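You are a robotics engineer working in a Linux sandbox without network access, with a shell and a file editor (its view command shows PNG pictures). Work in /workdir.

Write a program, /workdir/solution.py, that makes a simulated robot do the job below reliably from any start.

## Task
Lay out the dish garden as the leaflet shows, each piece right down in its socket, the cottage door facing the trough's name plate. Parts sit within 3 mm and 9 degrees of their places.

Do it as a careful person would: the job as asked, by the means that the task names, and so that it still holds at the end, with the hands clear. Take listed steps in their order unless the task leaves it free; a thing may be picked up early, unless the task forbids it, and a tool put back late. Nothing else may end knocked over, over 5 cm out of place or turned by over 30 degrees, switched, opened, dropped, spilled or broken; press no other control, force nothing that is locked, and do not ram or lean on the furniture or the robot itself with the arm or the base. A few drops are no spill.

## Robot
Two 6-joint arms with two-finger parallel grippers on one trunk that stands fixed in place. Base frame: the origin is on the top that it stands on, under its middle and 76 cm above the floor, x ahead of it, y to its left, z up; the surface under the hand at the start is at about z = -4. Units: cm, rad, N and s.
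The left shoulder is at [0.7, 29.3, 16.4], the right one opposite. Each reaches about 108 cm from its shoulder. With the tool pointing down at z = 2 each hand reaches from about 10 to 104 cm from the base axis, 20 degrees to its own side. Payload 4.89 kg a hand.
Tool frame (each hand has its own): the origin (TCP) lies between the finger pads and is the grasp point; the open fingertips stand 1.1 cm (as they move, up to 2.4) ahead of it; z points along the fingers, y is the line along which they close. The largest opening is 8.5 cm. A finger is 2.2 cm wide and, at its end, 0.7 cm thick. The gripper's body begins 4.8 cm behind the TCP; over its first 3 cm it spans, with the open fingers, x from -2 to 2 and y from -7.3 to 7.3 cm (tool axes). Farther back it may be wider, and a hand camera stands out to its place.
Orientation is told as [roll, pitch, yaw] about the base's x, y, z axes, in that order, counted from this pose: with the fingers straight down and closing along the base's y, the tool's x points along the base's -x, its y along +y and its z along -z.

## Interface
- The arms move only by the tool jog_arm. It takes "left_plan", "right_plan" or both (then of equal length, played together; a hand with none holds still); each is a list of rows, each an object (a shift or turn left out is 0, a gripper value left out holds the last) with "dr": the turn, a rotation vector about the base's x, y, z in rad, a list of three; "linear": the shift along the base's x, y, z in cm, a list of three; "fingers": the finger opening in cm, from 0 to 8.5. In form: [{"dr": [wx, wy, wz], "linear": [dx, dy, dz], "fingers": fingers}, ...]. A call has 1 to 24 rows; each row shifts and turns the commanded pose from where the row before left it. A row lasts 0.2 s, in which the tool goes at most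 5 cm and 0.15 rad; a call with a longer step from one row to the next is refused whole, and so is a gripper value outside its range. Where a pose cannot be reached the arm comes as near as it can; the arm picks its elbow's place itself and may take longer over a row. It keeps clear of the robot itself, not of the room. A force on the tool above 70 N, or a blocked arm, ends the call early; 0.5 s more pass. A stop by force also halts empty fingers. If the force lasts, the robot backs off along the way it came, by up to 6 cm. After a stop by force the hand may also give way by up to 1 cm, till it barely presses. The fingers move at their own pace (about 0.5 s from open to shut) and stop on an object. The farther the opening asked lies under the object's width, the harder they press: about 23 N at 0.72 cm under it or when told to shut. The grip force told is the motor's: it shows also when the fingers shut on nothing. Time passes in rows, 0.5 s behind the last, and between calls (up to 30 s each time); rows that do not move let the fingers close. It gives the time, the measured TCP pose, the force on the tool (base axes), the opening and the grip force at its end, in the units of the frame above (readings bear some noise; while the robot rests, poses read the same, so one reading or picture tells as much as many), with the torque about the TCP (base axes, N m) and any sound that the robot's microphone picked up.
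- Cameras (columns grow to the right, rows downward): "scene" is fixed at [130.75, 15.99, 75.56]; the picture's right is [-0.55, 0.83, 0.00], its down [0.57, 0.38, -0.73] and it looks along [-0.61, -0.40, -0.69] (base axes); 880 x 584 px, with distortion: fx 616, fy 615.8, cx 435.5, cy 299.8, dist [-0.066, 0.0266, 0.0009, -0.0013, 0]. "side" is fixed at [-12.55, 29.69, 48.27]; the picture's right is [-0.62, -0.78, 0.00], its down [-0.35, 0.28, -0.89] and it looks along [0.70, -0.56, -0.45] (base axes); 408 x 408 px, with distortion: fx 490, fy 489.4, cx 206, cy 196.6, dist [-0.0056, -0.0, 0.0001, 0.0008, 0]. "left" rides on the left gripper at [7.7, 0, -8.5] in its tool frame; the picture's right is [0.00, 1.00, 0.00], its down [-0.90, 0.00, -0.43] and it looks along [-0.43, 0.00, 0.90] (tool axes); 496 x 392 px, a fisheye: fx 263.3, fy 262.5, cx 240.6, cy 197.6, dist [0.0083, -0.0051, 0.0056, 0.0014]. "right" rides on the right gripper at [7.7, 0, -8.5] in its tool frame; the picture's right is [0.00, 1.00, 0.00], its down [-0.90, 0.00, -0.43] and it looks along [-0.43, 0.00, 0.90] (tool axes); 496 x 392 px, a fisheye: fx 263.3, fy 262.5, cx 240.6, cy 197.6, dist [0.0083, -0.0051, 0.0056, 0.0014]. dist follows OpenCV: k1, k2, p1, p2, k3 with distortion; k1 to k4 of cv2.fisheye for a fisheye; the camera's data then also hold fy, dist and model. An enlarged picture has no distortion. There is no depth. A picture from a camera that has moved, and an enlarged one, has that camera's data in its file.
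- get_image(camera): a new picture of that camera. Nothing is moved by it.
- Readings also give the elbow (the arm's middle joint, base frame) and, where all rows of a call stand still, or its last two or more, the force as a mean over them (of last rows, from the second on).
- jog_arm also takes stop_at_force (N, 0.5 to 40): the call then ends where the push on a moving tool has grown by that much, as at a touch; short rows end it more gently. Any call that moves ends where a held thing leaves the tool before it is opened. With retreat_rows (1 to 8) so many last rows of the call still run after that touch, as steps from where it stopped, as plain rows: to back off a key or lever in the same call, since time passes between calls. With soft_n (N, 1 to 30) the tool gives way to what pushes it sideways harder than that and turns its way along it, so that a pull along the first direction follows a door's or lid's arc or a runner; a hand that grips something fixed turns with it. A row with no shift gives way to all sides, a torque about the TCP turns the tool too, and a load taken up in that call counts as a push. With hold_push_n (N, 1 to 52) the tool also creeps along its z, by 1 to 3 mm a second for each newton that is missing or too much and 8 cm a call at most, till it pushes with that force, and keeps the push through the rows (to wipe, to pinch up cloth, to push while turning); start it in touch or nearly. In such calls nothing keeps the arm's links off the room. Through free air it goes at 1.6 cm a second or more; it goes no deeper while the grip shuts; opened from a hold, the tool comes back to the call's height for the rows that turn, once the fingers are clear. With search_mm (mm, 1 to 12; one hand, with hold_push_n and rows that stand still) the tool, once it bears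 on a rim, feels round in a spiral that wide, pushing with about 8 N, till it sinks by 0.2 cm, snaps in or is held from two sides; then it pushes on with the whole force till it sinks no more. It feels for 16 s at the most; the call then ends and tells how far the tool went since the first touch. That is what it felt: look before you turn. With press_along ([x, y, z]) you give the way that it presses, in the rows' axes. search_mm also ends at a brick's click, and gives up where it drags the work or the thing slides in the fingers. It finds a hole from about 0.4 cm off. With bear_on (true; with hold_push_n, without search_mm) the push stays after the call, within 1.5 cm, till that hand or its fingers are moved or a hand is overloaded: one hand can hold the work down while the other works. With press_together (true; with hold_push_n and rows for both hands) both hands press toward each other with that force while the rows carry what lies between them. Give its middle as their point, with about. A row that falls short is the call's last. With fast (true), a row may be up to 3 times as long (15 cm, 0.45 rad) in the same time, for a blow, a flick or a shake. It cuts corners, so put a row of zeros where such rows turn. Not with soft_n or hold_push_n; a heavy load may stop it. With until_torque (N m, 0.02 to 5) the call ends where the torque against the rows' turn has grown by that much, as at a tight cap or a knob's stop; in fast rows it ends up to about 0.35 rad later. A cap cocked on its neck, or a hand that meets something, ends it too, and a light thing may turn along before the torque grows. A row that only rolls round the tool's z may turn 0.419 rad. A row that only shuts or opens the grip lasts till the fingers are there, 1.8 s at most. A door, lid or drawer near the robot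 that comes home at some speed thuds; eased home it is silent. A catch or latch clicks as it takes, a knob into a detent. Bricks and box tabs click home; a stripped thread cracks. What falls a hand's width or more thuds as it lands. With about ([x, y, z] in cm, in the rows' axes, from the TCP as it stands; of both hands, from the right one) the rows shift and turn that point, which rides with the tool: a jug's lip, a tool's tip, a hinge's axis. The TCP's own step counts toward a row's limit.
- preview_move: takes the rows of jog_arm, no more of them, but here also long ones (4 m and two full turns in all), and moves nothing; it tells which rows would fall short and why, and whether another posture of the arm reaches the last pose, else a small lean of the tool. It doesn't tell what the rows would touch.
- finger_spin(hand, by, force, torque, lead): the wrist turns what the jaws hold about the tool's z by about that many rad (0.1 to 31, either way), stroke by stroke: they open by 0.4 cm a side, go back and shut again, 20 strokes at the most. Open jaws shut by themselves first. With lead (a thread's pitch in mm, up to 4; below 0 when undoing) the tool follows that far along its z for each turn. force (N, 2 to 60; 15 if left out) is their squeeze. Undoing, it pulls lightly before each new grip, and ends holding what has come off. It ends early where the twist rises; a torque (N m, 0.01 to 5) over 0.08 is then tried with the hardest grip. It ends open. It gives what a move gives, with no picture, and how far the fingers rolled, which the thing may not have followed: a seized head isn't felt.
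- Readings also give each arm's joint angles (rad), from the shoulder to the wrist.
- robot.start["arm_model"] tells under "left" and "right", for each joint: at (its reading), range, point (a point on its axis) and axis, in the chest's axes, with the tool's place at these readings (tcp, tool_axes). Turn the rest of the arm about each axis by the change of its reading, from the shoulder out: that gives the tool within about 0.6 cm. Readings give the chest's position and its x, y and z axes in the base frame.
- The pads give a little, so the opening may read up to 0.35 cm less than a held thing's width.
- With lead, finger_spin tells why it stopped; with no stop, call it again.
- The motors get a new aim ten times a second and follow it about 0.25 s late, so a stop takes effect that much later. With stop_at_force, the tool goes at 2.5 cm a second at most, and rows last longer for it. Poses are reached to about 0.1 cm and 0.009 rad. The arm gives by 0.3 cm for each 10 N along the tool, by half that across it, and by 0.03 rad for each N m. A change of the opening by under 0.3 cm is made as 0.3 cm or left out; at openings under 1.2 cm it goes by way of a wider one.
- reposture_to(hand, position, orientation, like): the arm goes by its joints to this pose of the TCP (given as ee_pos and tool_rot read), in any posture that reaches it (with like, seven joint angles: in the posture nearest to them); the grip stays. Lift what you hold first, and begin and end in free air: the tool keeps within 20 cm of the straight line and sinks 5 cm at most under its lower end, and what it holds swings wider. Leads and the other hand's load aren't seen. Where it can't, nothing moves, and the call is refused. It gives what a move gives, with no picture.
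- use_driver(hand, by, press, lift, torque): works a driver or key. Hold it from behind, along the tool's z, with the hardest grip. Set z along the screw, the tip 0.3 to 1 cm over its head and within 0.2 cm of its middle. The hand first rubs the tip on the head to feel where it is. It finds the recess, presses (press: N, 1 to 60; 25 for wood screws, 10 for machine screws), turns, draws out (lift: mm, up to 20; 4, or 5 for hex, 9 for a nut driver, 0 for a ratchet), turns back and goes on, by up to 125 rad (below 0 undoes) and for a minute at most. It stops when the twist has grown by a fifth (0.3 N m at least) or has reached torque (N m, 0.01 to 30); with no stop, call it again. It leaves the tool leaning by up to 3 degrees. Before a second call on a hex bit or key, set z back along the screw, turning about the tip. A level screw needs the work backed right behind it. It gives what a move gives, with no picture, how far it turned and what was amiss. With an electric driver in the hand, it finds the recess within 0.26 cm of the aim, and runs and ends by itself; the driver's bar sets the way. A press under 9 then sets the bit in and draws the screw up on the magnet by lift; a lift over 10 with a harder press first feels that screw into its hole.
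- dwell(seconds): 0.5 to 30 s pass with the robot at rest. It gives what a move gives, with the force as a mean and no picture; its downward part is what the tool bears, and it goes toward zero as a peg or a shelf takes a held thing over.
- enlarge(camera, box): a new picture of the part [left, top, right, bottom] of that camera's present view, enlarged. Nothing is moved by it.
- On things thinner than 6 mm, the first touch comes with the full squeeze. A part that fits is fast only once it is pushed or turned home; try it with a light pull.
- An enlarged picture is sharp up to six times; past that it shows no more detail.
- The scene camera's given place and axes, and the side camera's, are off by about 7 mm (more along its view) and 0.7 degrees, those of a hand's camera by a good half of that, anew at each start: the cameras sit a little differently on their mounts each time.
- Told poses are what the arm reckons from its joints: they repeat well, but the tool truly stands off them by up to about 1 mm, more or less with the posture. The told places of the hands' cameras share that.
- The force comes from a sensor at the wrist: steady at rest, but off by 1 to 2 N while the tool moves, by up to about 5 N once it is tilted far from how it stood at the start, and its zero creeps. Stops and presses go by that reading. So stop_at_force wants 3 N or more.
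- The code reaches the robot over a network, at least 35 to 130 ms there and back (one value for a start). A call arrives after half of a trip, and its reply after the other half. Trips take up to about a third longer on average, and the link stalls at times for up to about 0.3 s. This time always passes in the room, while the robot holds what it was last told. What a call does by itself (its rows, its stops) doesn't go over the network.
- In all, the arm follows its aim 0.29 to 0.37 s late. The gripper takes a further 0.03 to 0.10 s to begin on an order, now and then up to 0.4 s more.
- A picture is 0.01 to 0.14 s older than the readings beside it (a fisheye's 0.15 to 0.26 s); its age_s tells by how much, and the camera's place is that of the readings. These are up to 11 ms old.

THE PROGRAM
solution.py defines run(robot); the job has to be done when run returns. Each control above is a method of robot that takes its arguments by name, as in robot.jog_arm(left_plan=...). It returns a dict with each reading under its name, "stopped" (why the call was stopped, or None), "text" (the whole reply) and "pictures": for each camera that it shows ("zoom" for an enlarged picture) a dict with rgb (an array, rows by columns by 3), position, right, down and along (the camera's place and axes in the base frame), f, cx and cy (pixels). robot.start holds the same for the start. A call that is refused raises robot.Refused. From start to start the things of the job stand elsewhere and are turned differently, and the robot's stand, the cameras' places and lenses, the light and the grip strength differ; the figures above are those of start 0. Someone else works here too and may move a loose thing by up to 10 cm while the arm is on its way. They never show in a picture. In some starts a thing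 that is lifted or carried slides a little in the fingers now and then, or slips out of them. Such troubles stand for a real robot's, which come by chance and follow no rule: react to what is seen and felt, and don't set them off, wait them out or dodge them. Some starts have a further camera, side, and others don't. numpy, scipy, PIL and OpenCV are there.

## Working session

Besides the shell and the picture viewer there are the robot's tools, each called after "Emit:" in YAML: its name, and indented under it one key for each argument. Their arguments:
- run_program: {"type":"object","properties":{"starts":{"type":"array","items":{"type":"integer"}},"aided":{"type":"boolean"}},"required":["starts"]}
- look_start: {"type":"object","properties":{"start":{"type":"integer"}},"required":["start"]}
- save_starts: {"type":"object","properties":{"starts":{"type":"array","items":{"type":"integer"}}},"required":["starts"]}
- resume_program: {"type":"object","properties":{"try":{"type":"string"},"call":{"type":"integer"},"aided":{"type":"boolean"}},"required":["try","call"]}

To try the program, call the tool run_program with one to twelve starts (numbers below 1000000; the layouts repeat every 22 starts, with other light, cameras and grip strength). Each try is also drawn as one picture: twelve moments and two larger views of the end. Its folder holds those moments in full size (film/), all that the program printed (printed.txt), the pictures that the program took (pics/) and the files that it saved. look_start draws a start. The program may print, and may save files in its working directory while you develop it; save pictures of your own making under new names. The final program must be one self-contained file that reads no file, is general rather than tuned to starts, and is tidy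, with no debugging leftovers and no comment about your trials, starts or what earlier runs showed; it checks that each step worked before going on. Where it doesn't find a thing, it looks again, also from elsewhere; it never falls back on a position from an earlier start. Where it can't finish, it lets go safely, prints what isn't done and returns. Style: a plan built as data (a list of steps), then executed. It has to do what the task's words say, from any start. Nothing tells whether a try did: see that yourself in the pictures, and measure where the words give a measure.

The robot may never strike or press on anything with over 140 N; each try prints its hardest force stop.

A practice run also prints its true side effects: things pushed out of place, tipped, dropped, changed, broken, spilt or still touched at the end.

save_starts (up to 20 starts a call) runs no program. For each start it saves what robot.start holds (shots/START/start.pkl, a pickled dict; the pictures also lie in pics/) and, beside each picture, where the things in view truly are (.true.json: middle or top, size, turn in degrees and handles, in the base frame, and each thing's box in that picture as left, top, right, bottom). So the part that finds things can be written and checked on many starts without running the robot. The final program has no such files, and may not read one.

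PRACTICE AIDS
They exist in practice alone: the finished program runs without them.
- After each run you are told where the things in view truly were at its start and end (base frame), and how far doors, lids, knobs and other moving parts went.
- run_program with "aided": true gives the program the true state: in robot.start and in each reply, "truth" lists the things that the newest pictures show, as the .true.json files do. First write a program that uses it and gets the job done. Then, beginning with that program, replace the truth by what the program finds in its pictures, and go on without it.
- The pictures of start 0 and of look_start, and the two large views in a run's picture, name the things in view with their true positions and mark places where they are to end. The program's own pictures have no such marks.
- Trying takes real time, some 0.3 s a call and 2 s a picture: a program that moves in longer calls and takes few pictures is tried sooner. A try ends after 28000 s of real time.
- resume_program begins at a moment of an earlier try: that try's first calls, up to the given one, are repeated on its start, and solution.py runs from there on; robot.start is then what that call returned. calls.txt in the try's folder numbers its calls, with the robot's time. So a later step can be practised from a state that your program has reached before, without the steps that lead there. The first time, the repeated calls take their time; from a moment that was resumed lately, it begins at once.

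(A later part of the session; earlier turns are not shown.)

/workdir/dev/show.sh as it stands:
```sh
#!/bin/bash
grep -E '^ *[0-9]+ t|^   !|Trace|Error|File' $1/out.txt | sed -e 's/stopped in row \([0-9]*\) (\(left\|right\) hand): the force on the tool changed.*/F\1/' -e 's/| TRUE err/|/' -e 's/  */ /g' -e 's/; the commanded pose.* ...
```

```bash
cd /workdir; cat build.py; python build.py dev; cp -r src snap/src_12; python -c "
import ast;ast.parse(open('solution.py').read())"; wc -l solution.py
```

```text
import glob,sys,re
src='\n\n'.join(open(f).read() for f in sorted(glob.glob('/workdir/src/[a-z]_*.py')))
if 'final' in sys.argv: src=''.join(l for l in src.splitlines(True) if '#DBG' not in l)
else: src+=open('/workdir/dev/tail.py').read()
open('/workdir/solution.py','w').write(src); compile(src,'solution.py','exec'); print(len(src.splitlines()),'lines')
2612 lines
2612 solution.py
```

Emit:
run_program:
  starts: [344,400,401,402,403,404,405,406,407,408,409,410]
  aided: true

```text
start 344: the program ran to its end; ended at 1364 s after 597 calls; force stops 0; side effects: none; picture: runs/034_start344/film.png
truly, at the start (base frame, cm): cottage middle [39.7, -39.4, -2.2], turned 12.0 degrees; cottage roof middle [59.0, -26.0, -1.1], turned 43.0 degrees; cottage chimney middle [43.6, -5.5, -1.1], turned 93.0 degrees; plug fern middle [96.3, -40.6, -1.1], turned -152.0 degrees; garden toadstool middle [67.8, -4.9, -0.7], turned 139.0 degrees; picket fence middle [40.5, -24.5, -0.8], turned -180.0 degrees; wishing well middle [48.2, -5.3, -0.1], turned 43.0 degrees; plug nerve plant middle [106.1, -20.0, -0.3], turned 82.0 degrees; lantern post middle [32.5, -19.1, -0.6], turned 178.0 degrees; picket fence middle [40.5, -17.4, -0.8], turned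 -180.0 degrees; garden bridge middle [48.4, -23.2, -0.9], turned -137.0 degrees; lantern firebox middle [105.1, -27.1, -1.6], turned 142.0 degrees; garden toadstool middle [27.2, -25.5, -1.9], turned -147.0 degrees; plug echeveria middle [30.9, -37.8, -1.4], turned -15.0 degrees; lantern roof middle [55.0, -5.5, -1.7], turned 144.0 degrees; straw beehive middle [87.2, 3.9, -2.8], turned -54.0 degrees
truly, at the end (base frame, cm): cottage middle [88.5, -23.8, 1.9], turned 179.0 degrees; cottage roof middle [88.5, -23.8, 5.0], turned 180.0 degrees; cottage chimney middle [87.3, -23.8, 6.7], turned 89.0 degrees; plug fern middle [82.0, -24.8, 2.3], turned 166.0 degrees; garden toadstool middle [90.8, -17.9, 1.5], turned -27.0 degrees; picket fence middle [83.7, -12.6, 1.4], turned -180.0 degrees; wishing well middle [84.5, -17.6, 2.5], turned -1.0 degrees; plug nerve plant middle [73.8, -24.9, 1.9], turned -81.0 degrees; lantern post middle [69.7, -13.4, 1.6], turned -120.0 degrees; picket fence middle [89.9, -12.7, 1.4], turned -180.0 degrees; garden bridge middle [77.0, -18.1, 1.3], turned 0.0 degrees; lantern firebox middle [69.7, -13.4, 4.2], turned 37.0 degrees; garden toadstool middle [74.2, -13.1, 1.5], turned -95.0 degrees; plug echeveria middle [69.2, -25.0, 2.0], turned -1.0 degrees; lantern roof middle [69.7, -13.4, 5.9], turned 99.0 degrees; straw beehive middle [69.2, -19.3, 1.5], turned 9.0 degrees
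beehive: it slipped out of the fingers
Every piece was seen to sit in its place.

start 400: the program ran to its end; ended at 1352 s after 592 calls; force stops 0; side effects: none; picture: runs/034_start400/film.png
truly, at the start (base frame, cm): cottage middle [37.0, -45.1, -1.9], turned 90.0 degrees; cottage roof middle [49.5, -16.1, -1.1], turned -61.0 degrees; cottage chimney middle [55.4, -35.1, -1.1], turned 75.0 degrees; plug fern middle [82.3, -10.2, 0.1], turned 134.0 degrees; garden toadstool middle [67.6, -9.7, -0.7], turned -81.0 degrees; picket fence middle [35.5, -29.5, -0.8], turned -180.0 degrees; wishing well middle [32.6, -6.0, -1.3], turned 58.0 degrees; plug nerve plant middle [106.3, -34.0, -2.8], turned 83.0 degrees; lantern post middle [41.1, -37.2, -0.6], turned -91.0 degrees; picket fence middle [35.5, -22.4, -0.8], turned -180.0 degrees; garden bridge middle [39.2, -15.1, -0.9], turned 127.0 degrees; lantern firebox middle [92.5, -13.3, -1.6], turned 13.0 degrees; garden toadstool middle [73.3, -10.4, -0.7], turned -144.0 degrees; plug echeveria middle [58.7, -11.3, -0.2], turned -42.0 degrees; lantern roof middle [24.0, -6.5, -2.3], turned -98.0 degrees; straw beehive middle [91.3, -8.9, -0.8], turned -107.0 degrees
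truly, at the end (base frame, cm): cottage middle [83.5, -28.8, 1.9], turned 180.0 degrees; cottage roof middle [83.6, -28.8, 5.0], turned -180.0 degrees; cottage chimney middle [82.4, -28.8, 6.7], turned 90.0 degrees; plug fern middle [76.7, -29.8, 2.3], turned 36.0 degrees; garden toadstool middle [85.8, -22.9, 1.5], turned -96.0 degrees; picket fence middle [78.6, -17.6, 1.4], turned -179.0 degrees; wishing well middle [79.6, -22.6, 2.5], turned 0.0 degrees; plug nerve plant middle [68.9, -29.7, 1.9], turned 18.0 degrees; lantern post middle [64.7, -18.5, 1.6], turned -118.0 degrees; picket fence middle [84.8, -17.7, 1.4], turned 0.0 degrees; garden bridge middle [72.0, -23.1, 1.3], turned -180.0 degrees; lantern firebox middle [64.7, -18.6, 4.2], turned -104.0 degrees; garden toadstool middle [69.2, -18.0, 1.5], turned 162.0 degrees; plug echeveria middle [64.0, -30.0, 2.0], turned -44.0 degrees; lantern roof middle [64.7, -18.6, 5.9], turned 142.0 degrees; straw beehive middle [64.2, -24.3, 1.5], turned 152.0 degrees
echeveria: the fingers closed on nothing
fence: the hand has no room to set it down
Every piece was seen to sit in its place.

start 401: the program ran to its end; ended at 1152 s after 520 calls; force stops 0; side effects: none; picture: runs/034_start401/film.png
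truly, at the start (base frame, cm): cottage middle [43.5, -36.8, -0.7], turned -180.0 degrees; cottage roof middle [52.4, -36.1, -1.1], turned 169.0 degrees; cottage chimney middle [46.1, -25.1, -1.1], turned -31.0 degrees; plug fern middle [100.6, -36.7, 0.1], turned -85.0 degrees; garden toadstool middle [22.1, -33.4, -1.9], turned 79.0 degrees; picket fence middle [35.5, -29.5, -0.8], turned -180.0 degrees; wishing well middle [25.8, -9.1, -0.1], turned -161.0 degrees; plug nerve plant middle [91.4, -46.7, -1.5], turned 0.0 degrees; lantern post middle [37.6, -3.3, -3.0], turned -12.0 degrees; picket fence middle [35.5, -22.4, -0.8], turned -180.0 degrees; garden bridge middle [52.3, -18.6, -0.9], turned -154.0 degrees; lantern firebox middle [70.2, -5.6, -2.9], turned 0.0 degrees; garden toadstool middle [17.9, -27.1, -1.9], turned -149.0 degrees; plug echeveria middle [33.9, -44.3, -1.4], turned -34.0 degrees; lantern roof middle [43.4, -7.2, -2.2], turned 28.0 degrees; straw beehive middle [90.3, -38.6, -0.8], turned -53.0 degrees
truly, at the end (base frame, cm): cottage middle [83.2, -28.7, 1.9], turned -180.0 degrees; cottage roof middle [83.3, -28.6, 5.0], turned -180.0 degrees; cottage chimney middle [82.1, -28.6, 6.7], turned -90.0 degrees; plug fern middle [76.7, -29.8, 2.3], turned 179.0 degrees; garden toadstool middle [85.5, -22.9, 1.5], turned 106.0 degrees; picket fence middle [78.2, -17.7, 1.4], turned -179.0 degrees; wishing well middle [79.2, -22.6, 2.5], turned -180.0 degrees; plug nerve plant middle [68.7, -29.9, 1.9], turned -56.0 degrees; lantern post middle [64.3, -18.5, 1.6], turned -170.0 degrees; picket fence middle [84.4, -17.7, 1.4], turned 0.0 degrees; garden bridge middle [71.7, -23.1, 1.3], turned -180.0 degrees; lantern firebox middle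 [64.3, -18.5, 4.2], turned 2.0 degrees; garden toadstool middle [68.8, -18.1, 1.5], turned -104.0 degrees; plug echeveria middle [63.9, -29.8, 2.0], turned 88.0 degrees; lantern roof middle [64.3, -18.5, 5.9], turned -86.0 degrees; straw beehive middle [63.9, -24.3, 1.5], turned -98.0 degrees
firebox: the fingers closed on nothing
Every piece was seen to sit in its place.

start 402: the program ran to its end; ended at 1243 s after 538 calls; force stops 0; side effects: none; picture: runs/034_start402/film.png
truly, at the start (base frame, cm): cottage middle [47.2, -29.6, -0.7], turned -144.0 degrees; cottage roof middle [39.1, -37.7, -2.3], turned 2.0 degrees; cottage chimney middle [58.4, -21.1, -1.1], turned 57.0 degrees; plug fern middle [104.6, -16.2, 0.1], turned 62.0 degrees; garden toadstool middle [58.3, -13.4, -0.7], turned -104.0 degrees; picket fence middle [40.5, -24.5, -0.8], turned 180.0 degrees; wishing well middle [25.7, -26.8, -1.3], turned 117.0 degrees; plug nerve plant middle [92.1, -39.5, -1.5], turned -48.0 degrees; lantern post middle [55.9, -1.1, -1.8], turned -114.0 degrees; picket fence middle [40.5, -17.4, -0.8], turned 180.0 degrees; garden bridge middle [25.9, -6.9, -2.1], turned 104.0 degrees; lantern firebox middle [109.3, -34.1, -2.8], turned 4.0 degrees; garden toadstool middle [76.6, -0.4, -1.9], turned 46.0 degrees; plug echeveria middle [36.8, -5.3, -0.2], turned 23.0 degrees; lantern roof middle [50.0, -13.0, -1.7], turned -131.0 degrees; straw beehive middle [72.8, -5.2, -0.8], turned -57.0 degrees
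truly, at the end (base frame, cm): cottage middle [88.5, -23.8, 1.9], turned -180.0 degrees; cottage roof middle [88.5, -23.8, 5.0], turned 180.0 degrees; cottage chimney middle [87.3, -23.8, 6.7], turned 91.0 degrees; plug fern middle [81.8, -24.7, 2.3], turned -70.0 degrees; garden toadstool middle [90.8, -17.9, 1.5], turned -89.0 degrees; picket fence middle [83.6, -12.7, 1.4], turned -180.0 degrees; wishing well middle [84.5, -17.6, 2.5], turned 179.0 degrees; plug nerve plant middle [73.9, -25.0, 1.9], turned -83.0 degrees; lantern post middle [69.7, -13.5, 1.6], turned -119.0 degrees; picket fence middle [89.8, -12.7, 1.4], turned -180.0 degrees; garden bridge middle [77.0, -18.1, 1.3], turned -180.0 degrees; lantern firebox middle [69.7, -13.5, 4.2], turned 57.0 degrees; garden toadstool middle [74.2, -13.1, 1.5], turned 24.0 degrees; plug echeveria middle [69.2, -24.9, 2.0], turned 48.0 degrees; lantern roof middle [69.8, -13.5, 5.9], turned -121.0 degrees; straw beehive middle [69.2, -19.3, 1.5], turned 13.0 degrees
Every piece was seen to sit in its place.

start 403: the program ran to its end; ended at 940 s after 430 calls; force stops 0; side effects: none; picture: runs/034_start403/film.png
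truly, at the start (base frame, cm): cottage middle [43.5, -36.8, -0.7], turned -180.0 degrees; cottage roof middle [36.9, -42.1, -2.1], turned -63.0 degrees; cottage chimney middle [29.1, -46.3, -2.3], turned -98.0 degrees; plug fern middle [95.2, -41.5, -1.1], turned -88.0 degrees; garden toadstool middle [48.5, -30.2, -0.7], turned 81.0 degrees; picket fence middle [35.5, -29.5, -0.8], turned -180.0 degrees; wishing well middle [27.5, -39.9, -0.1], turned -35.0 degrees; plug nerve plant middle [100.8, -32.1, -0.3], turned -65.0 degrees; lantern post middle [37.3, -34.4, -0.6], turned 41.0 degrees; picket fence middle [35.5, -22.4, -0.8], turned -180.0 degrees; garden bridge middle [43.7, -13.7, -0.9], turned 172.0 degrees; lantern firebox middle [85.4, -8.4, -1.6], turned 86.0 degrees; garden toadstool middle [52.7, -13.1, -0.7], turned 164.0 degrees; plug echeveria middle [18.6, -32.0, -1.4], turned 11.0 degrees; lantern roof middle [55.2, -20.6, -1.7], turned -166.0 degrees; straw beehive middle [96.0, -10.3, -0.8], turned -164.0 degrees
truly, at the end (base frame, cm): cottage middle [83.1, -28.8, 1.9], turned -180.0 degrees; cottage roof middle [83.0, -28.8, 5.0], turned -180.0 degrees; cottage chimney middle [81.8, -28.8, 6.7], turned -90.0 degrees; plug fern middle [76.6, -29.7, 2.3], turned -156.0 degrees; garden toadstool middle [85.4, -22.9, 1.5], turned 98.0 degrees; picket fence middle [78.2, -17.8, 1.4], turned -180.0 degrees; wishing well middle [79.1, -22.6, 2.5], turned -1.0 degrees; plug nerve plant middle [68.3, -29.9, 1.9], turned 179.0 degrees; lantern post middle [64.3, -18.6, 1.6], turned 45.0 degrees; picket fence middle [84.4, -17.7, 1.4], turned 0.0 degrees; garden bridge middle [71.6, -23.2, 1.3], turned -180.0 degrees; lantern firebox middle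 [64.3, -18.7, 4.2], turned 12.0 degrees; garden toadstool middle [68.8, -18.1, 1.5], turned -111.0 degrees; plug echeveria middle [63.7, -29.9, 2.0], turned 120.0 degrees; lantern roof middle [64.3, -18.7, 5.9], turned -112.0 degrees; straw beehive middle [63.8, -24.4, 1.5], turned -18.0 degrees
Every piece was seen to sit in its place.

start 404: the program ran to its end; ended at 1136 s after 506 calls; force stops 0; side effects: none; picture: runs/034_start404/film.png
truly, at the start (base frame, cm): cottage middle [45.5, -31.2, -0.7], turned 153.0 degrees; cottage roof middle [21.6, -25.2, -2.1], turned -50.0 degrees; cottage chimney middle [54.8, -28.3, -1.1], turned -44.0 degrees; plug fern middle [103.3, -19.6, -1.1], turned 177.0 degrees; garden toadstool middle [55.9, -8.8, -0.7], turned 16.0 degrees; picket fence middle [35.5, -24.5, -0.8], turned -180.0 degrees; wishing well middle [27.8, -39.5, -1.3], turned -71.0 degrees; plug nerve plant middle [100.3, -6.8, -0.3], turned -27.0 degrees; lantern post middle [51.3, -27.1, -0.6], turned 177.0 degrees; picket fence middle [35.5, -17.4, -0.8], turned 180.0 degrees; garden bridge middle [40.9, -6.1, -0.9], turned -178.0 degrees; lantern firebox middle [91.6, -1.0, -2.9], turned -67.0 degrees; garden toadstool middle [29.7, -0.6, -1.9], turned 21.0 degrees; plug echeveria middle [31.1, -6.4, -0.2], turned 33.0 degrees; lantern roof middle [48.6, -6.7, -1.7], turned 60.0 degrees; straw beehive middle [88.1, -40.0, -2.8], turned 179.0 degrees
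truly, at the end (base frame, cm): cottage middle [83.2, -23.7, 1.9], turned 180.0 degrees; cottage roof middle [83.1, -23.6, 5.0], turned 179.0 degrees; cottage chimney middle [81.9, -23.6, 6.7], turned 0.0 degrees; plug fern middle [76.4, -24.7, 2.3], turned 42.0 degrees; garden toadstool middle [85.6, -17.8, 1.5], turned 44.0 degrees; picket fence middle [84.7, -12.7, 1.4], turned -1.0 degrees; wishing well middle [79.2, -17.5, 2.5], turned 0.0 degrees; plug nerve plant middle [68.4, -24.6, 1.9], turned 176.0 degrees; lantern post middle [64.6, -13.1, 1.6], turned 123.0 degrees; picket fence middle [78.4, -12.6, 1.4], turned 179.0 degrees; garden bridge middle [71.8, -17.9, 1.3], turned 179.0 degrees; lantern firebox middle [64.6, -13.1, 4.2], turned 146.0 degrees; garden toadstool middle [69.0, -12.9, 1.5], turned 13.0 degrees; plug echeveria middle [63.8, -24.4, 2.0], turned 128.0 degrees; lantern roof middle [64.6, -13.1, 5.9], turned 136.0 degrees; straw beehive middle [64.0, -19.0, 1.5], turned 160.0 degrees
Every piece was seen to sit in its place.

start 405: the program ran to its end; ended at 3428 s after 1344 calls; force stops 0; side effects: none; picture: runs/034_start405/film.png
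truly, at the start (base frame, cm): cottage middle [48.5, -31.8, -0.7], turned -180.0 degrees; cottage roof middle [30.4, -3.6, -1.1], turned 74.0 degrees; cottage chimney middle [40.6, -2.3, -2.3], turned 53.0 degrees; plug fern middle [100.0, -18.6, 0.1], turned 63.0 degrees; garden toadstool middle [60.6, -0.7, -1.9], turned -170.0 degrees; picket fence middle [40.5, -24.5, -0.8], turned -180.0 degrees; wishing well middle [58.0, -20.8, -0.1], turned -137.0 degrees; plug nerve plant middle [88.2, -5.5, -0.3], turned -9.0 degrees; lantern post middle [37.8, -11.1, -0.6], turned -26.0 degrees; picket fence middle [40.5, -17.4, -0.8], turned -180.0 degrees; garden bridge middle [58.7, -30.5, -0.9], turned -117.0 degrees; lantern firebox middle [96.6, -34.7, -1.6], turned -91.0 degrees; garden toadstool middle [45.9, -6.7, -0.7], turned -59.0 degrees; plug echeveria middle [54.9, -9.3, -0.2], turned 55.0 degrees; lantern roof middle [53.8, -2.1, -2.2], turned 32.0 degrees; straw beehive middle [103.4, -4.1, -0.8], turned 91.0 degrees
truly, at the end (base frame, cm): cottage middle [88.6, -23.8, 1.9], turned 180.0 degrees; cottage roof middle [88.6, -23.8, 5.0], turned -180.0 degrees; cottage chimney middle [87.3, -23.8, 6.7], turned -1.0 degrees; plug fern middle [81.8, -24.7, 2.3], turned -74.0 degrees; garden toadstool middle [90.8, -17.9, 1.5], turned 42.0 degrees; picket fence middle [83.6, -12.6, 1.4], turned -180.0 degrees; wishing well middle [84.5, -17.6, 2.5], turned 0.0 degrees; plug nerve plant middle [73.7, -24.9, 1.9], turned -125.0 degrees; lantern post middle [69.7, -13.5, 1.6], turned 66.0 degrees; picket fence middle [89.8, -12.7, 1.4], turned 180.0 degrees; garden bridge middle [77.0, -18.1, 1.3], turned 1.0 degrees; lantern firebox middle [69.7, -13.6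, 4.2], turned -147.0 degrees; garden toadstool middle [74.2, -13.1, 1.5], turned -34.0 degrees; plug echeveria middle [69.2, -24.9, 2.0], turned 33.0 degrees; lantern roof middle [69.6, -13.6, 5.9], turned -173.0 degrees; straw beehive middle [112.8, -0.8, -2.8], turned -119.0 degrees
beehive: it slipped out of the fingers
beehive: it slipped out of the fingers
beehive: no hand can take it where it lies
beehive: no hand can take it where it lies
beehive: no hand can take it where it lies
beehive: no hand can take it where it lies
beehive: no hand can take it where it lies
beehive: no hand can take it where it lies
beehive: no hand can take it where it lies
beehive: no hand can take it where it lies
beehive: no hand can take it where it lies
beehive: no hand can take it where it lies
beehive: no hand can take it where it lies
beehive: no hand can take it where it lies
beehive: no hand can take it where it lies
beehive: no hand can take it where it lies
beehive: no hand can take it where it lies
beehive: no hand can take it where it lies
beehive: no hand can take it where it lies
CRASH ^^^^^^^^^^^^^^^^^
  File "solution.py", line 1855, in jog
    self.take(self.robot.jog_arm(**{side + "_plan": rows}, **options))
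              ~~~~~~~~~~~~~~~~~~^^^^^^^^^^^^^^^^^^^^^^^^^^^^^^^^^^^^^
  File "solution.py", line 2567, in call
    raise TimeoutError('dev limit')
TimeoutError: dev limit

start 406: the program ran to its end; ended at 1388 s after 586 calls; force stops 0; side effects: none; picture: runs/034_start406/film.png
truly, at the start (base frame, cm): cottage middle [35.4, -44.8, -1.9], turned -159.0 degrees; cottage roof middle [42.5, -35.3, -1.1], turned 150.0 degrees; cottage chimney middle [42.3, -9.4, -1.1], turned 161.0 degrees; plug fern middle [89.6, -43.3, -1.1], turned 156.0 degrees; garden toadstool middle [20.1, -24.0, -1.9], turned -37.0 degrees; picket fence middle [35.5, -29.5, -0.8], turned -180.0 degrees; wishing well middle [29.2, -8.6, -0.1], turned 120.0 degrees; plug nerve plant middle [106.1, -26.8, -2.5], turned 97.0 degrees; lantern post middle [20.0, -38.6, -1.8], turned 16.0 degrees; picket fence middle [35.5, -22.4, -0.8], turned -180.0 degrees; garden bridge middle [56.0, -23.8, -0.9], turned -46.0 degrees; lantern firebox middle [94.9, -43.8, -2.8], turned 42.0 degrees; garden toadstool middle [75.2, -8.9, -0.7], turned 51.0 degrees; plug echeveria middle [60.1, -10.2, -0.2], turned 123.0 degrees; lantern roof middle [21.7, -29.3, -2.9], turned -110.0 degrees; straw beehive middle [95.1, -11.6, -0.8], turned -76.0 degrees
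truly, at the end (base frame, cm): cottage middle [83.6, -28.8, 1.9], turned 180.0 degrees; cottage roof middle [83.6, -28.8, 5.0], turned 180.0 degrees; cottage chimney middle [82.4, -28.8, 6.7], turned 180.0 degrees; plug fern middle [76.8, -29.8, 2.3], turned 105.0 degrees; garden toadstool middle [85.9, -22.9, 1.5], turned -18.0 degrees; picket fence middle [78.6, -17.7, 1.4], turned -180.0 degrees; wishing well middle [79.6, -22.6, 2.5], turned 180.0 degrees; plug nerve plant middle [69.0, -29.6, 1.9], turned 28.0 degrees; lantern post middle [64.7, -18.4, 1.6], turned -149.0 degrees; picket fence middle [84.8, -17.7, 1.4], turned 0.0 degrees; garden bridge middle [72.0, -23.1, 1.3], turned 0.0 degrees; lantern firebox middle [64.7, -18.4, 4.2], turned -12.0 degrees; garden toadstool middle [69.2, -18.0, 1.5], turned 53.0 degrees; plug echeveria middle [64.2, -30.0, 2.0], turned 39.0 degrees; lantern roof middle [64.7, -18.4, 5.9], turned -49.0 degrees; straw beehive middle [64.3, -24.3, 1.5], turned 165.0 degrees
yellow toadstool: no hand can take it where it lies
Every piece was seen to sit in its place.

start 407: the program ran to its end; ended at 1583 s after 663 calls; force stops 0; side effects: none; picture: runs/034_start407/film.png
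truly, at the start (base frame, cm): cottage middle [48.5, -31.8, -0.7], turned -180.0 degrees; cottage roof middle [56.3, -16.1, -1.1], turned 7.0 degrees; cottage chimney middle [41.5, -6.5, -1.1], turned 143.0 degrees; plug fern middle [109.0, -12.6, -2.8], turned -40.0 degrees; garden toadstool middle [33.1, -39.7, -1.9], turned -122.0 degrees; picket fence middle [40.5, -24.5, -0.8], turned -180.0 degrees; wishing well middle [57.6, -7.5, -0.1], turned -6.0 degrees; plug nerve plant middle [103.1, -39.0, -2.5], turned 12.0 degrees; lantern post middle [62.9, -4.8, -0.6], turned 46.0 degrees; picket fence middle [40.5, -17.4, -0.8], turned -180.0 degrees; garden bridge middle [37.6, -1.3, -1.5], turned 97.0 degrees; lantern firebox middle [96.8, -20.1, -1.6], turned 73.0 degrees; garden toadstool middle [30.4, -5.4, -0.7], turned -159.0 degrees; plug echeveria middle [25.3, -29.4, -1.4], turned -115.0 degrees; lantern roof middle [49.0, -3.4, -1.7], turned -22.0 degrees; straw beehive middle [92.6, -34.6, -0.8], turned 67.0 degrees
truly, at the end (base frame, cm): cottage middle [88.5, -23.7, 1.9], turned 180.0 degrees; cottage roof middle [88.4, -23.6, 5.0], turned 180.0 degrees; cottage chimney middle [87.2, -23.6, 6.7], turned 90.0 degrees; plug fern middle [81.9, -24.7, 2.3], turned 147.0 degrees; garden toadstool middle [90.8, -17.8, 1.5], turned 0.0 degrees; picket fence middle [83.6, -12.5, 1.4], turned 180.0 degrees; wishing well middle [84.6, -17.4, 2.5], turned -1.0 degrees; plug nerve plant middle [73.8, -24.4, 1.9], turned 54.0 degrees; lantern post middle [69.7, -13.2, 1.6], turned 29.0 degrees; picket fence middle [89.9, -12.5, 1.4], turned -180.0 degrees; garden bridge middle [77.1, -17.9, 1.3], turned 180.0 degrees; lantern firebox middle [69.7, -13.2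, 4.2], turned -56.0 degrees; garden toadstool middle [74.3, -12.8, 1.5], turned -127.0 degrees; plug echeveria middle [68.8, -24.8, 2.0], turned -100.0 degrees; lantern roof middle [69.7, -13.2, 5.9], turned -40.0 degrees; straw beehive middle [69.3, -19.0, 1.5], turned 29.0 degrees
nerve plant: it slipped out of the fingers
echeveria: it slipped out of the fingers
Every piece was seen to sit in its place.

start 408: the program ran to its end; ended at 946 s after 450 calls; force stops 0; side effects: none; picture: runs/034_start408/film.png
truly, at the start (base frame, cm): cottage middle [34.2, -45.1, -1.9], turned -166.0 degrees; cottage roof middle [56.3, -21.3, -1.1], turned 135.0 degrees; cottage chimney middle [55.5, -30.7, -1.1], turned -120.0 degrees; plug fern middle [102.0, -42.2, -1.1], turned 89.0 degrees; garden toadstool middle [24.7, -46.4, -1.9], turned 2.0 degrees; picket fence middle [35.5, -29.5, -0.8], turned -180.0 degrees; wishing well middle [41.4, -26.4, -0.1], turned 168.0 degrees; plug nerve plant middle [93.0, -27.2, -0.3], turned -87.0 degrees; lantern post middle [27.6, -15.5, -0.6], turned 92.0 degrees; picket fence middle [35.5, -22.4, -0.8], turned -180.0 degrees; garden bridge middle [48.8, -32.0, -0.9], turned 2.0 degrees; lantern firebox middle [87.7, -44.5, -2.8], turned 165.0 degrees; garden toadstool middle [25.5, -8.7, -0.7], turned 11.0 degrees; plug echeveria middle [55.5, -8.4, -0.2], turned -77.0 degrees; lantern roof middle [20.3, -13.7, -2.9], turned -113.0 degrees; straw beehive middle [92.6, -16.6, -0.8], turned 135.0 degrees
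truly, at the end (base frame, cm): cottage middle [83.5, -28.7, 1.9], turned -180.0 degrees; cottage roof middle [83.5, -28.7, 5.0], turned -179.0 degrees; cottage chimney middle [82.3, -28.7, 6.7], turned -90.0 degrees; plug fern middle [76.6, -29.7, 2.3], turned -11.0 degrees; garden toadstool middle [85.7, -22.9, 1.5], turned 114.0 degrees; picket fence middle [78.5, -17.6, 1.4], turned -180.0 degrees; wishing well middle [79.4, -22.5, 2.5], turned 179.0 degrees; plug nerve plant middle [68.7, -29.9, 1.9], turned -180.0 degrees; lantern post middle [64.7, -18.5, 1.6], turned -147.0 degrees; picket fence middle [84.8, -17.7, 1.4], turned 0.0 degrees; garden bridge middle [72.0, -23.0, 1.3], turned -180.0 degrees; lantern firebox middle [64.7, -18.5, 4.2], turned 137.0 degrees; garden toadstool middle [69.2, -18.1, 1.5], turned 124.0 degrees; plug echeveria middle [63.8, -29.9, 2.0], turned -163.0 degrees; lantern roof middle [64.7, -18.5, 5.9], turned 1.0 degrees; straw beehive middle [64.2, -24.3, 1.5], turned 34.0 degrees
Every piece was seen to sit in its place.

start 409: the program ran to its end; ended at 928 s after 449 calls; force stops 0; side effects: none; picture: runs/034_start409/film.png
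truly, at the start (base frame, cm): cottage middle [43.5, -36.8, -0.7], turned -180.0 degrees; cottage roof middle [34.8, -8.6, -1.1], turned 10.0 degrees; cottage chimney middle [26.6, -15.3, -1.1], turned -83.0 degrees; plug fern middle [78.2, -10.1, 0.1], turned -175.0 degrees; garden toadstool middle [40.8, -20.9, -0.7], turned -109.0 degrees; picket fence middle [35.5, -29.5, -0.8], turned -180.0 degrees; wishing well middle [53.1, -36.3, -0.1], turned 57.0 degrees; plug nerve plant middle [100.4, -45.8, -1.5], turned -28.0 degrees; lantern post middle [37.3, -45.9, -1.8], turned 50.0 degrees; picket fence middle [35.5, -22.4, -0.8], turned -180.0 degrees; garden bridge middle [19.8, -42.7, -2.1], turned 52.0 degrees; lantern firebox middle [101.4, -16.1, -1.6], turned -30.0 degrees; garden toadstool middle [28.8, -8.4, -0.7], turned 31.0 degrees; plug echeveria middle [44.0, -9.4, -0.2], turned -27.0 degrees; lantern roof middle [28.0, -42.1, -2.9], turned -121.0 degrees; straw beehive middle [105.9, -22.4, -2.0], turned 143.0 degrees
truly, at the end (base frame, cm): cottage middle [83.3, -28.8, 1.9], turned -179.0 degrees; cottage roof middle [83.3, -28.9, 5.0], turned -179.0 degrees; cottage chimney middle [82.1, -28.9, 6.7], turned -90.0 degrees; plug fern middle [76.7, -29.9, 2.3], turned 137.0 degrees; garden toadstool middle [85.6, -22.9, 1.5], turned -103.0 degrees; picket fence middle [78.4, -17.8, 1.4], turned -180.0 degrees; wishing well middle [79.3, -22.7, 2.5], turned 0.0 degrees; plug nerve plant middle [68.7, -30.1, 1.9], turned -104.0 degrees; lantern post middle [64.5, -18.6, 1.6], turned 129.0 degrees; picket fence middle [84.5, -17.7, 1.4], turned 0.0 degrees; garden bridge middle [71.8, -23.2, 1.3], turned -179.0 degrees; lantern firebox middle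 [64.5, -18.6, 4.2], turned 167.0 degrees; garden toadstool middle [68.9, -18.2, 1.5], turned 25.0 degrees; plug echeveria middle [64.0, -30.1, 2.0], turned 24.0 degrees; lantern roof middle [64.5, -18.6, 5.9], turned -42.0 degrees; straw beehive middle [63.9, -24.4, 1.5], turned 34.0 degrees
Every piece was seen to sit in its place.

start 410: the program ran to its end; ended at 1176 s after 526 calls; force stops 0; side effects: none; picture: runs/034_start410/film.png
truly, at the start (base frame, cm): cottage middle [39.7, -39.4, -2.2], turned 12.0 degrees; cottage roof middle [59.0, -26.0, -1.1], turned 43.0 degrees; cottage chimney middle [43.6, -5.5, -1.1], turned 93.0 degrees; plug fern middle [96.3, -40.6, -1.1], turned -152.0 degrees; garden toadstool middle [67.8, -4.9, -0.7], turned 139.0 degrees; picket fence middle [40.5, -24.5, -0.8], turned -180.0 degrees; wishing well middle [48.2, -5.3, -0.1], turned 43.0 degrees; plug nerve plant middle [106.1, -20.0, -0.3], turned 82.0 degrees; lantern post middle [32.5, -19.1, -0.6], turned 178.0 degrees; picket fence middle [40.5, -17.4, -0.8], turned -180.0 degrees; garden bridge middle [48.4, -23.2, -0.9], turned -137.0 degrees; lantern firebox middle [105.1, -27.1, -1.6], turned 142.0 degrees; garden toadstool middle [27.2, -25.5, -1.9], turned -147.0 degrees; plug echeveria middle [30.9, -37.8, -1.4], turned -15.0 degrees; lantern roof middle [55.0, -5.5, -1.7], turned 144.0 degrees; straw beehive middle [87.2, 3.9, -2.8], turned -54.0 degrees
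truly, at the end (base frame, cm): cottage middle [88.5, -23.8, 1.9], turned -180.0 degrees; cottage roof middle [88.4, -23.8, 5.0], turned -180.0 degrees; cottage chimney middle [87.3, -23.7, 6.7], turned 90.0 degrees; plug fern middle [82.0, -24.8, 2.3], turned 169.0 degrees; garden toadstool middle [90.8, -17.9, 1.5], turned -41.0 degrees; picket fence middle [83.6, -12.6, 1.4], turned -180.0 degrees; wishing well middle [84.5, -17.6, 2.5], turned 0.0 degrees; plug nerve plant middle [74.0, -24.9, 1.9], turned -70.0 degrees; lantern post middle [69.8, -13.5, 1.6], turned -118.0 degrees; picket fence middle [89.8, -12.6, 1.4], turned 180.0 degrees; garden bridge middle [77.0, -18.1, 1.3], turned 0.0 degrees; lantern firebox middle [69.8, -13.5, 4.2], turned 61.0 degrees; garden toadstool middle [74.2, -13.1, 1.5], turned -92.0 degrees; plug echeveria middle [69.1, -25.0, 2.0], turned -10.0 degrees; lantern roof middle [69.7, -13.5, 5.9], turned 100.0 degrees; straw beehive middle [69.2, -19.2, 1.5], turned 16.0 degrees
Every piece was seen to sit in its place.
```

```bash
cd /workdir; python dev/ev.py 034 | cut -c1-200; dev/show.sh runs/034_start405 190 | grep -B2 -A3 beehive | head -75
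```

```text
034_start344 n16 drift [0.01 0.01] -0.2deg worst [0.11 0.   0.82] ok | lean [] sound 0  cpu 265.17 real 2538.35 [] 
034_start400 n16 drift [ 0.03 -0.03] 0.2deg worst [0.12 0.   0.84] ok | lean [] sound 0  cpu 384.17 real 2796.91 [] 
034_start401 n16 drift [-0.32  0.01] 0.4deg worst [0.14 0.   0.62] ok | lean [] sound 0  cpu 226.04 real 2221.99 [] 
034_start402 n16 drift [ 0.01 -0.02] -0.0deg worst [0.09 0.   1.02] ok | lean [('right forearm', '7'), ('right forearm', '5')] sound 0  cpu 313.80 real 2397.02 [] 
034_start403 n16 drift [-0.41 -0.09] 0.2deg worst [0.12 0.   1.25] ok | lean [] sound 0  cpu 189.26 real 2013.76 [] 
034_start404 n16 drift [-0.25  0.19] -0.8deg worst [0.14 0.   0.84] ok | lean [] sound 0  cpu 197.20 real 2254.14 [] 
034_start405 n16 drift [ 0.02 -0.04] 0.2deg worst [0.1  0.   1.24] BAD straw beehive d47.37 dz4.3 yaw0 tilt106 | lean [] sound 0  cpu 928.22 real 5534.75 ['bee
034_start406 n16 drift [0.04 0.01] -0.1deg worst [0.08 0.   0.07] ok | lean [] sound 0  cpu 410.43 real 2675.96 [] 
034_start407 n16 drift [0.01 0.2 ] -0.4deg worst [0.1  0.   0.58] ok | lean [] sound 0  cpu 368.88 real 2931.49 [] 
034_start408 n16 drift [-0.02  0.02] 0.2deg worst [0.11 0.   1.16] ok | lean [] sound 0  cpu 158.67 real 1854.88 [] 
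034_start409 n16 drift [-0.22 -0.1 ] 0.2deg worst [0.08 0.   0.83] ok | lean [] sound 0  cpu 157.38 real 1836.50 [] 
034_start410 n16 drift [0.01 0.01] -0.0deg worst [0.11 0.   0.02] ok | lean [] sound 0  cpu 229.16 real 2350.20 [] 
 3 t61 c24 trough [ 79.74 -19.3 0. ] 0.00 9 [array([-0.02, -0.26, -0.14]), array([ 0.23, 0.02, -0.25]), array([-0.28, 0.01, 0.05]), array([0., 0., 0.])] 
 4 t72 c29 found cottage roof q 0.94 foot [-49.43 15.66 -2.8 ] tilt 0.0 yaw -106 S | [-0.09 -0.04 -0.05] tilt 0 yaw 74.0 foot -2.8 REG [('track', 0.95)]
 5 t72 c29 found beehive q 0.92 foot [23.61 15.24 -2.8 ] tilt 0.0 yaw -23 S | [-0.05 0.04 0.05] tilt 0 yaw 91.0 foot -2.8
 6 t72 c29 found fence q 0.89 foot [-39.37 -5.29 -2.8 ] tilt 0.0 yaw 1 S | [-0.13 -0.09 -0. ] tilt 0 yaw -180.0 foot -2.8
 7 t72 c29 found lantern post q 0.88 foot [-42.01 8.16 -2.8 ] tilt 0.0 yaw -5 S | [-0.06 -0.04 -0.05] tilt 0 yaw -26.0 foot -2.8
 8 t72 c29 found bridge q 0.87 foot [-21.1 -11.2 -2.8] tilt 0.1 yaw 63 S | [-0.06 -0. 0. ] tilt 0 yaw -117.0 foot -2.8
--
 20 t98 c36 study nerve plant q 0.90 foot [ 8.25 13.72 -2.79] tilt 0.0 yaw 6 S | [-0.2 -0.08 -0.04] tilt 0 yaw -9.0 foot -2.8
 21 t117 c43 study fern q 0.81 foot [20.23 0.65 -2.81] tilt 0.0 yaw 18 S | [-0.03 -0.06 0.04] tilt 0 yaw 63.0 foot -2.8
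 22 t117 c43 move beehive right stage w2.60 cost 1.3 tilts 40/40 cam low tip-foot [0.21 0.79 1.53] 
 23 t134 c47 confirm beehive q 0.91 foot [23.76 15.23 -2.8 ] tilt 0.0 yaw -8 S True | [0.11 0.03 0.05] tilt 0 yaw 91.0 foot -2.8
 24 t134 c47 move beehive right stage w2.60 cost 1.3 tilts 40/40 cam low tip-foot [0.41 0.7 1.53] 
 25 t147 c51 gripped 2.55 2.60 [0.7, -1.0, 3.1] 
 ! 54 stopped in row 19 (right hand): the held thing left the tool
 26 t155 c54 SETBACK beehive it slipped out of the fingers 
 27 t163 c59 found beehive q 0.75 foot [-4.75 34.1 -3.74] tilt 49.1 yaw -59 | [-0.04 -0.11 -0. ] tilt 51 yaw 144.0 foot -4.8
 28 t170 c64 study beehive q 0.68 foot [-5.33 34.56 -3.9 ] tilt 51.5 yaw -49 | [ 0.15 -0.28 -0.23] tilt 51 yaw 144.0 foot -4.8
 29 t170 c64 move echeveria right seat w2.40 cost 1.6 tilts 40/40 cam low tip-foot [ 0.21 -0.79 2.11] 
 30 t190 c67 confirm echeveria q 0.91 foot [-25.13 9.98 -2.8 ] tilt 0.0 yaw -8 S True | [-0.28 -0.02 -0. ] tilt 0 yaw 55.0 foot -2.8
 31 t190 c67 move echeveria right seat w2.40 cost 1.5 tilts 40/40 cam low tip-foot [-0.21 -0.79 2.11] 
--
 72 t462 c203 touch [-0.01 -0.01 0.04] [-0.1, -0.3, 0.5] True 
 73 t465 c207 check chimney q 0.83 foot [ 7.53 -4.52 5.03] tilt 0.3 yaw -0 off [ 0.02 -0.03 0.03] | [-0.03 -0.03 0.03] tilt 0 yaw -1.0 foot 5.0 REG [('track', 0.85), ('s', 0.85, [-0.0, 0.0])
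 74 t465 c207 move beehive right seat w2.60 cost 2.8 tilts 2/50 cam low tip-foot [0.73 0.07 2.13] 
 75 t470 c210 confirm beehive q 0.05 foot [-5.35 34.57 -3.92] tilt 51.6 yaw -49 False | [ 9.52 -7.96 -0.14] tilt 52 yaw 152.0 foot -4.9
 76 t477 c215 study beehive q 0.00 
 77 t477 c215 found beehive q 0.89 foot [-14.66 42.6 -3.62] tilt 50.8 yaw -53 | [ 0.09 -0.04 0.18] tilt 52 yaw 152.0 foot -4.9
 78 t494 c222 study beehive q 0.83 foot [-14.79 42.58 -3.77] tilt 51.8 yaw -53 | [-0.01 -0.07 -0.01] tilt 52 yaw 152.0 foot -4.9
 79 t494 c222 move beehive left seat w2.60 cost 2.5 tilts 52/0 cam low tip-foot [-0.6 -0.05 1.56] 
 80 t510 c227 confirm beehive q 0.94 foot [-14.74 42.59 -3.71] tilt 51.5 yaw -52 True | [ 0.02 -0.06 0.06] tilt 52 yaw 152.0 foot -4.9
 81 t510 c227 move beehive left seat w2.60 cost 2.1 tilts 51/0 cam low tip-foot [-0.6 -0.04 1.57] 
 82 t519 c231 gripped 2.43 2.60 [-0.2, 0.4, 0.6] 
 ! 234 stopped in row 15 (left hand): the held thing left the tool
 83 t526 c234 SETBACK beehive it slipped out of the fingers 
 84 t533 c239 found beehive q 0.81 foot [-4.46 21.82 -2.24] tilt 105.5 yaw 160 | [-0.05 -0.06 0.01] tilt 106 yaw -120.0 foot -5.1
 85 t543 c245 study beehive q 0.84 foot [-2.44 21.78 -2.01] tilt 107.1 yaw 162 | [-0.45 0.09 0.18] tilt 106 yaw -120.0 foot -5.1
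 86 t543 c245 move beehive right stage w2.60 cost 6.4 tilts 3/20 cam low tip-foot [ 0.52 -0.03 1.75] 
 87 t564 c250 confirm beehive q 0.07 foot [-2.45 21.78 -2. ] tilt 107.0 yaw 162 False | [-5.16 0.49 0.2 ] tilt 106 yaw -120.0 foot -5.1
 88 t569 c255 study beehive q 0.10 foot [ 0.04 24.01 0.14] tilt 108.6 yaw -164 | [-4.03 2.63 2.29] tilt 106 yaw -120.0 foot -5.1
 89 t569 c255 found beehive q 0.78 foot [ 3.88 21.05 -2.18] tilt 107.2 yaw 155 | [-0.13 -0.04 0.01] tilt 106 yaw -120.0 foot -5.1
 90 t596 c263 study beehive q 0.05 foot [ 6.68 21.17 -2.23] tilt 111.4 yaw 142 | [-3.37 0.56 -0.17] tilt 106 yaw -120.0 foot -5.1
 91 t596 c263 found beehive q 0.81 foot [ 9.86 20.49 -2.2 ] tilt 106.3 yaw 158 | [-0.14 -0.08 0.02] tilt 106 yaw -120.0 foot -5.1
 92 t604 c268 study beehive q 0.60 foot [11.5 20.62 -1.87] tilt 109.8 yaw -174 | [-0.44 0.16 0.24] tilt 106 yaw -120.0 foot -5.1
 93 t604 c268 move beehive right stage w2.60 cost 6.8 tilts 20/40 cam low tip-foot [0.3 0.03 2.6 ] 
 94 t618 c271 confirm beehive q 0.08 foot [11.52 20.58 -1.89] tilt 110.0 yaw -174 False | [-3.53 0.42 0.21] tilt 106 yaw -120.0 foot -5.1
 95 t625 c276 study beehive q 0.00 
 96 t625 c276 found beehive q 0.80 foot [16.6 19.98 -2.18] tilt 106.9 yaw 164 | [-0.11 0. 0.03] tilt 106 yaw -120.0 foot -5.1
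 97 t634 c281 study beehive q 0.60 foot [18.54 19.85 -2.14] tilt 106.9 yaw -172 | [-0.16 0.07 0.06] tilt 106 yaw -120.0 foot -5.1
 98 t634 c281 move beehive left stage w2.60 cost 7.8 tilts 33/50 cam low tip-foot [0.12 0.01 2.64] 
 99 t661 c287 confirm beehive q 0.11 foot [18.52 19.81 -2.13] tilt 106.5 yaw -171 False | [-6.38 0.64 0.08] tilt 106 yaw -120.0 foot -5.1
100 t674 c293 study beehive q 0.00 
101 t674 c293 found beehive q 0.83 foot [27.79 18.83 -2.25] tilt 105.5 yaw -174 | [-0.1 -0.13 -0. ] tilt 106 yaw -120.0 foot -5.1
102 t682 c298 study beehive q 0.84 foot [29.33 18.73 -2.25] tilt 107.7 yaw -169 | [-0.28 -0.08 -0.08] tilt 106 yaw -120.0 foot -5.1
103 t682 c298 move well left stage w2.60 cost 0.8 tilts 20/20 cam low tip-foot [-0.48 0. 1.18] 
104 t712 c301 confirm well q 0.89 foot [-21.79 -1.48 -2.78] tilt 0.1 yaw 43 S True | [-0.05 0.01 -0.03] tilt 0 yaw -137.0 foot -2.8
105 t712 c301 move well left stage w2.60 cost 0.6 tilts 20/20 cam low tip-foot [-0.48 -0. 1.18] 
106 t721 c305 gripped 2.58 2.60 [0.7, 0.1, 0.6] 
107 t739 c312 sight well q 0.65 foot [ 1.84 24.93 -2.79] tilt 0.5 yaw -137 moved [-0.18 -0.07 0.04] 0.51 | [-0.13 -0.09 0.06] tilt 0 yaw 43.0 foot -2.8
108 t747 c316 SETBACK beehive no hand can take it where it lies 
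109 t777 c329 study beehive q 0.49 foot [33.09 18.04 -3.4 ] tilt 50.8 yaw 154 | [-1.28 0.44 0.7 ] tilt 106 yaw -119.0 foot -5.1
110 t787 c333 found beehive q 0.76 foot [30.07 19.32 -0.09] tilt 109.4 yaw -154 | [-1.07 0.55 2.03] tilt 106 yaw -119.0 foot -5.1
111 t808 c341 study beehive q 0.57 foot [32.43 18.83 -4. ] tilt 0.0 yaw 4 S | [-0.62 0.33 0.85] tilt 106 yaw -119.0 foot -5.1
112 t808 c341 SETBACK beehive no hand can take it where it lies 
113 t847 c348 study beehive q 0.51 foot [32.93 18.08 -3.38] tilt 45.9 yaw 147 | [-1.37 0.37 0.84] tilt 106 yaw -119.0 foot -5.1
114 t880 c363 found beehive q 0.71 foot [29.58 21.21 0. ] tilt 108.6 yaw 136 | [-1.56 2.37 2.15] tilt 106 yaw -119.0 foot -5.1 REG [('track', 0.85)]
115 t885 c368 study beehive q 0.54 foot [32.64 18.99 -4. ] tilt 0.0 yaw 3 S | [-0.42 0.49 0.85] tilt 106 yaw -119.0 foot -5.1
116 t1000 c413 found beehive q 0.71 foot [29.22 17.34 0.29] tilt 109.8 yaw 142 | [-1.92 -1.38 2.4 ] tilt 106 yaw -119.0 foot -5.1 REG [('track', 0.86)]
117 t1019 c421 study beehive q 0.61 foot [32.66 18.56 -3.99] tilt 0.0 yaw 2 S | [-0.39 0.06 0.86] tilt 106 yaw -119.0 foot -5.1
118 t1019 c421 SETBACK beehive no hand can take it where it lies 
119 t1057 c428 study beehive q 0.53 foot [32.93 18.08 -3.41] tilt 45.9 yaw 146 | [-1.36 0.38 0.82] tilt 106 yaw -119.0 foot -5.1
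120 t1198 c489 found beehive q 0.70 foot [29.02 17.35 0.15] tilt 108.9 yaw -152 | [-2.09 -1.25 2.28] tilt 106 yaw -119.0 foot -5.1 REG [('track', 0.85), ('track', 0.85)]
121 t1216 c497 study beehive q 0.61 foot [32.64 18.63 -4. ] tilt 0.0 yaw -5 S | [-0.42 0.13 0.85] tilt 106 yaw -119.0 foot -5.1
122 t1216 c497 SETBACK beehive no hand can take it where it lies 
123 t1255 c504 study beehive q 0.56 foot [32.97 18.07 -3.42] tilt 46.6 yaw 140 | [-1.32 0.4 0.79] tilt 106 yaw -119.0 foot -5.1
124 t1255 c504 SETBACK beehive no hand can take it where it lies 
```

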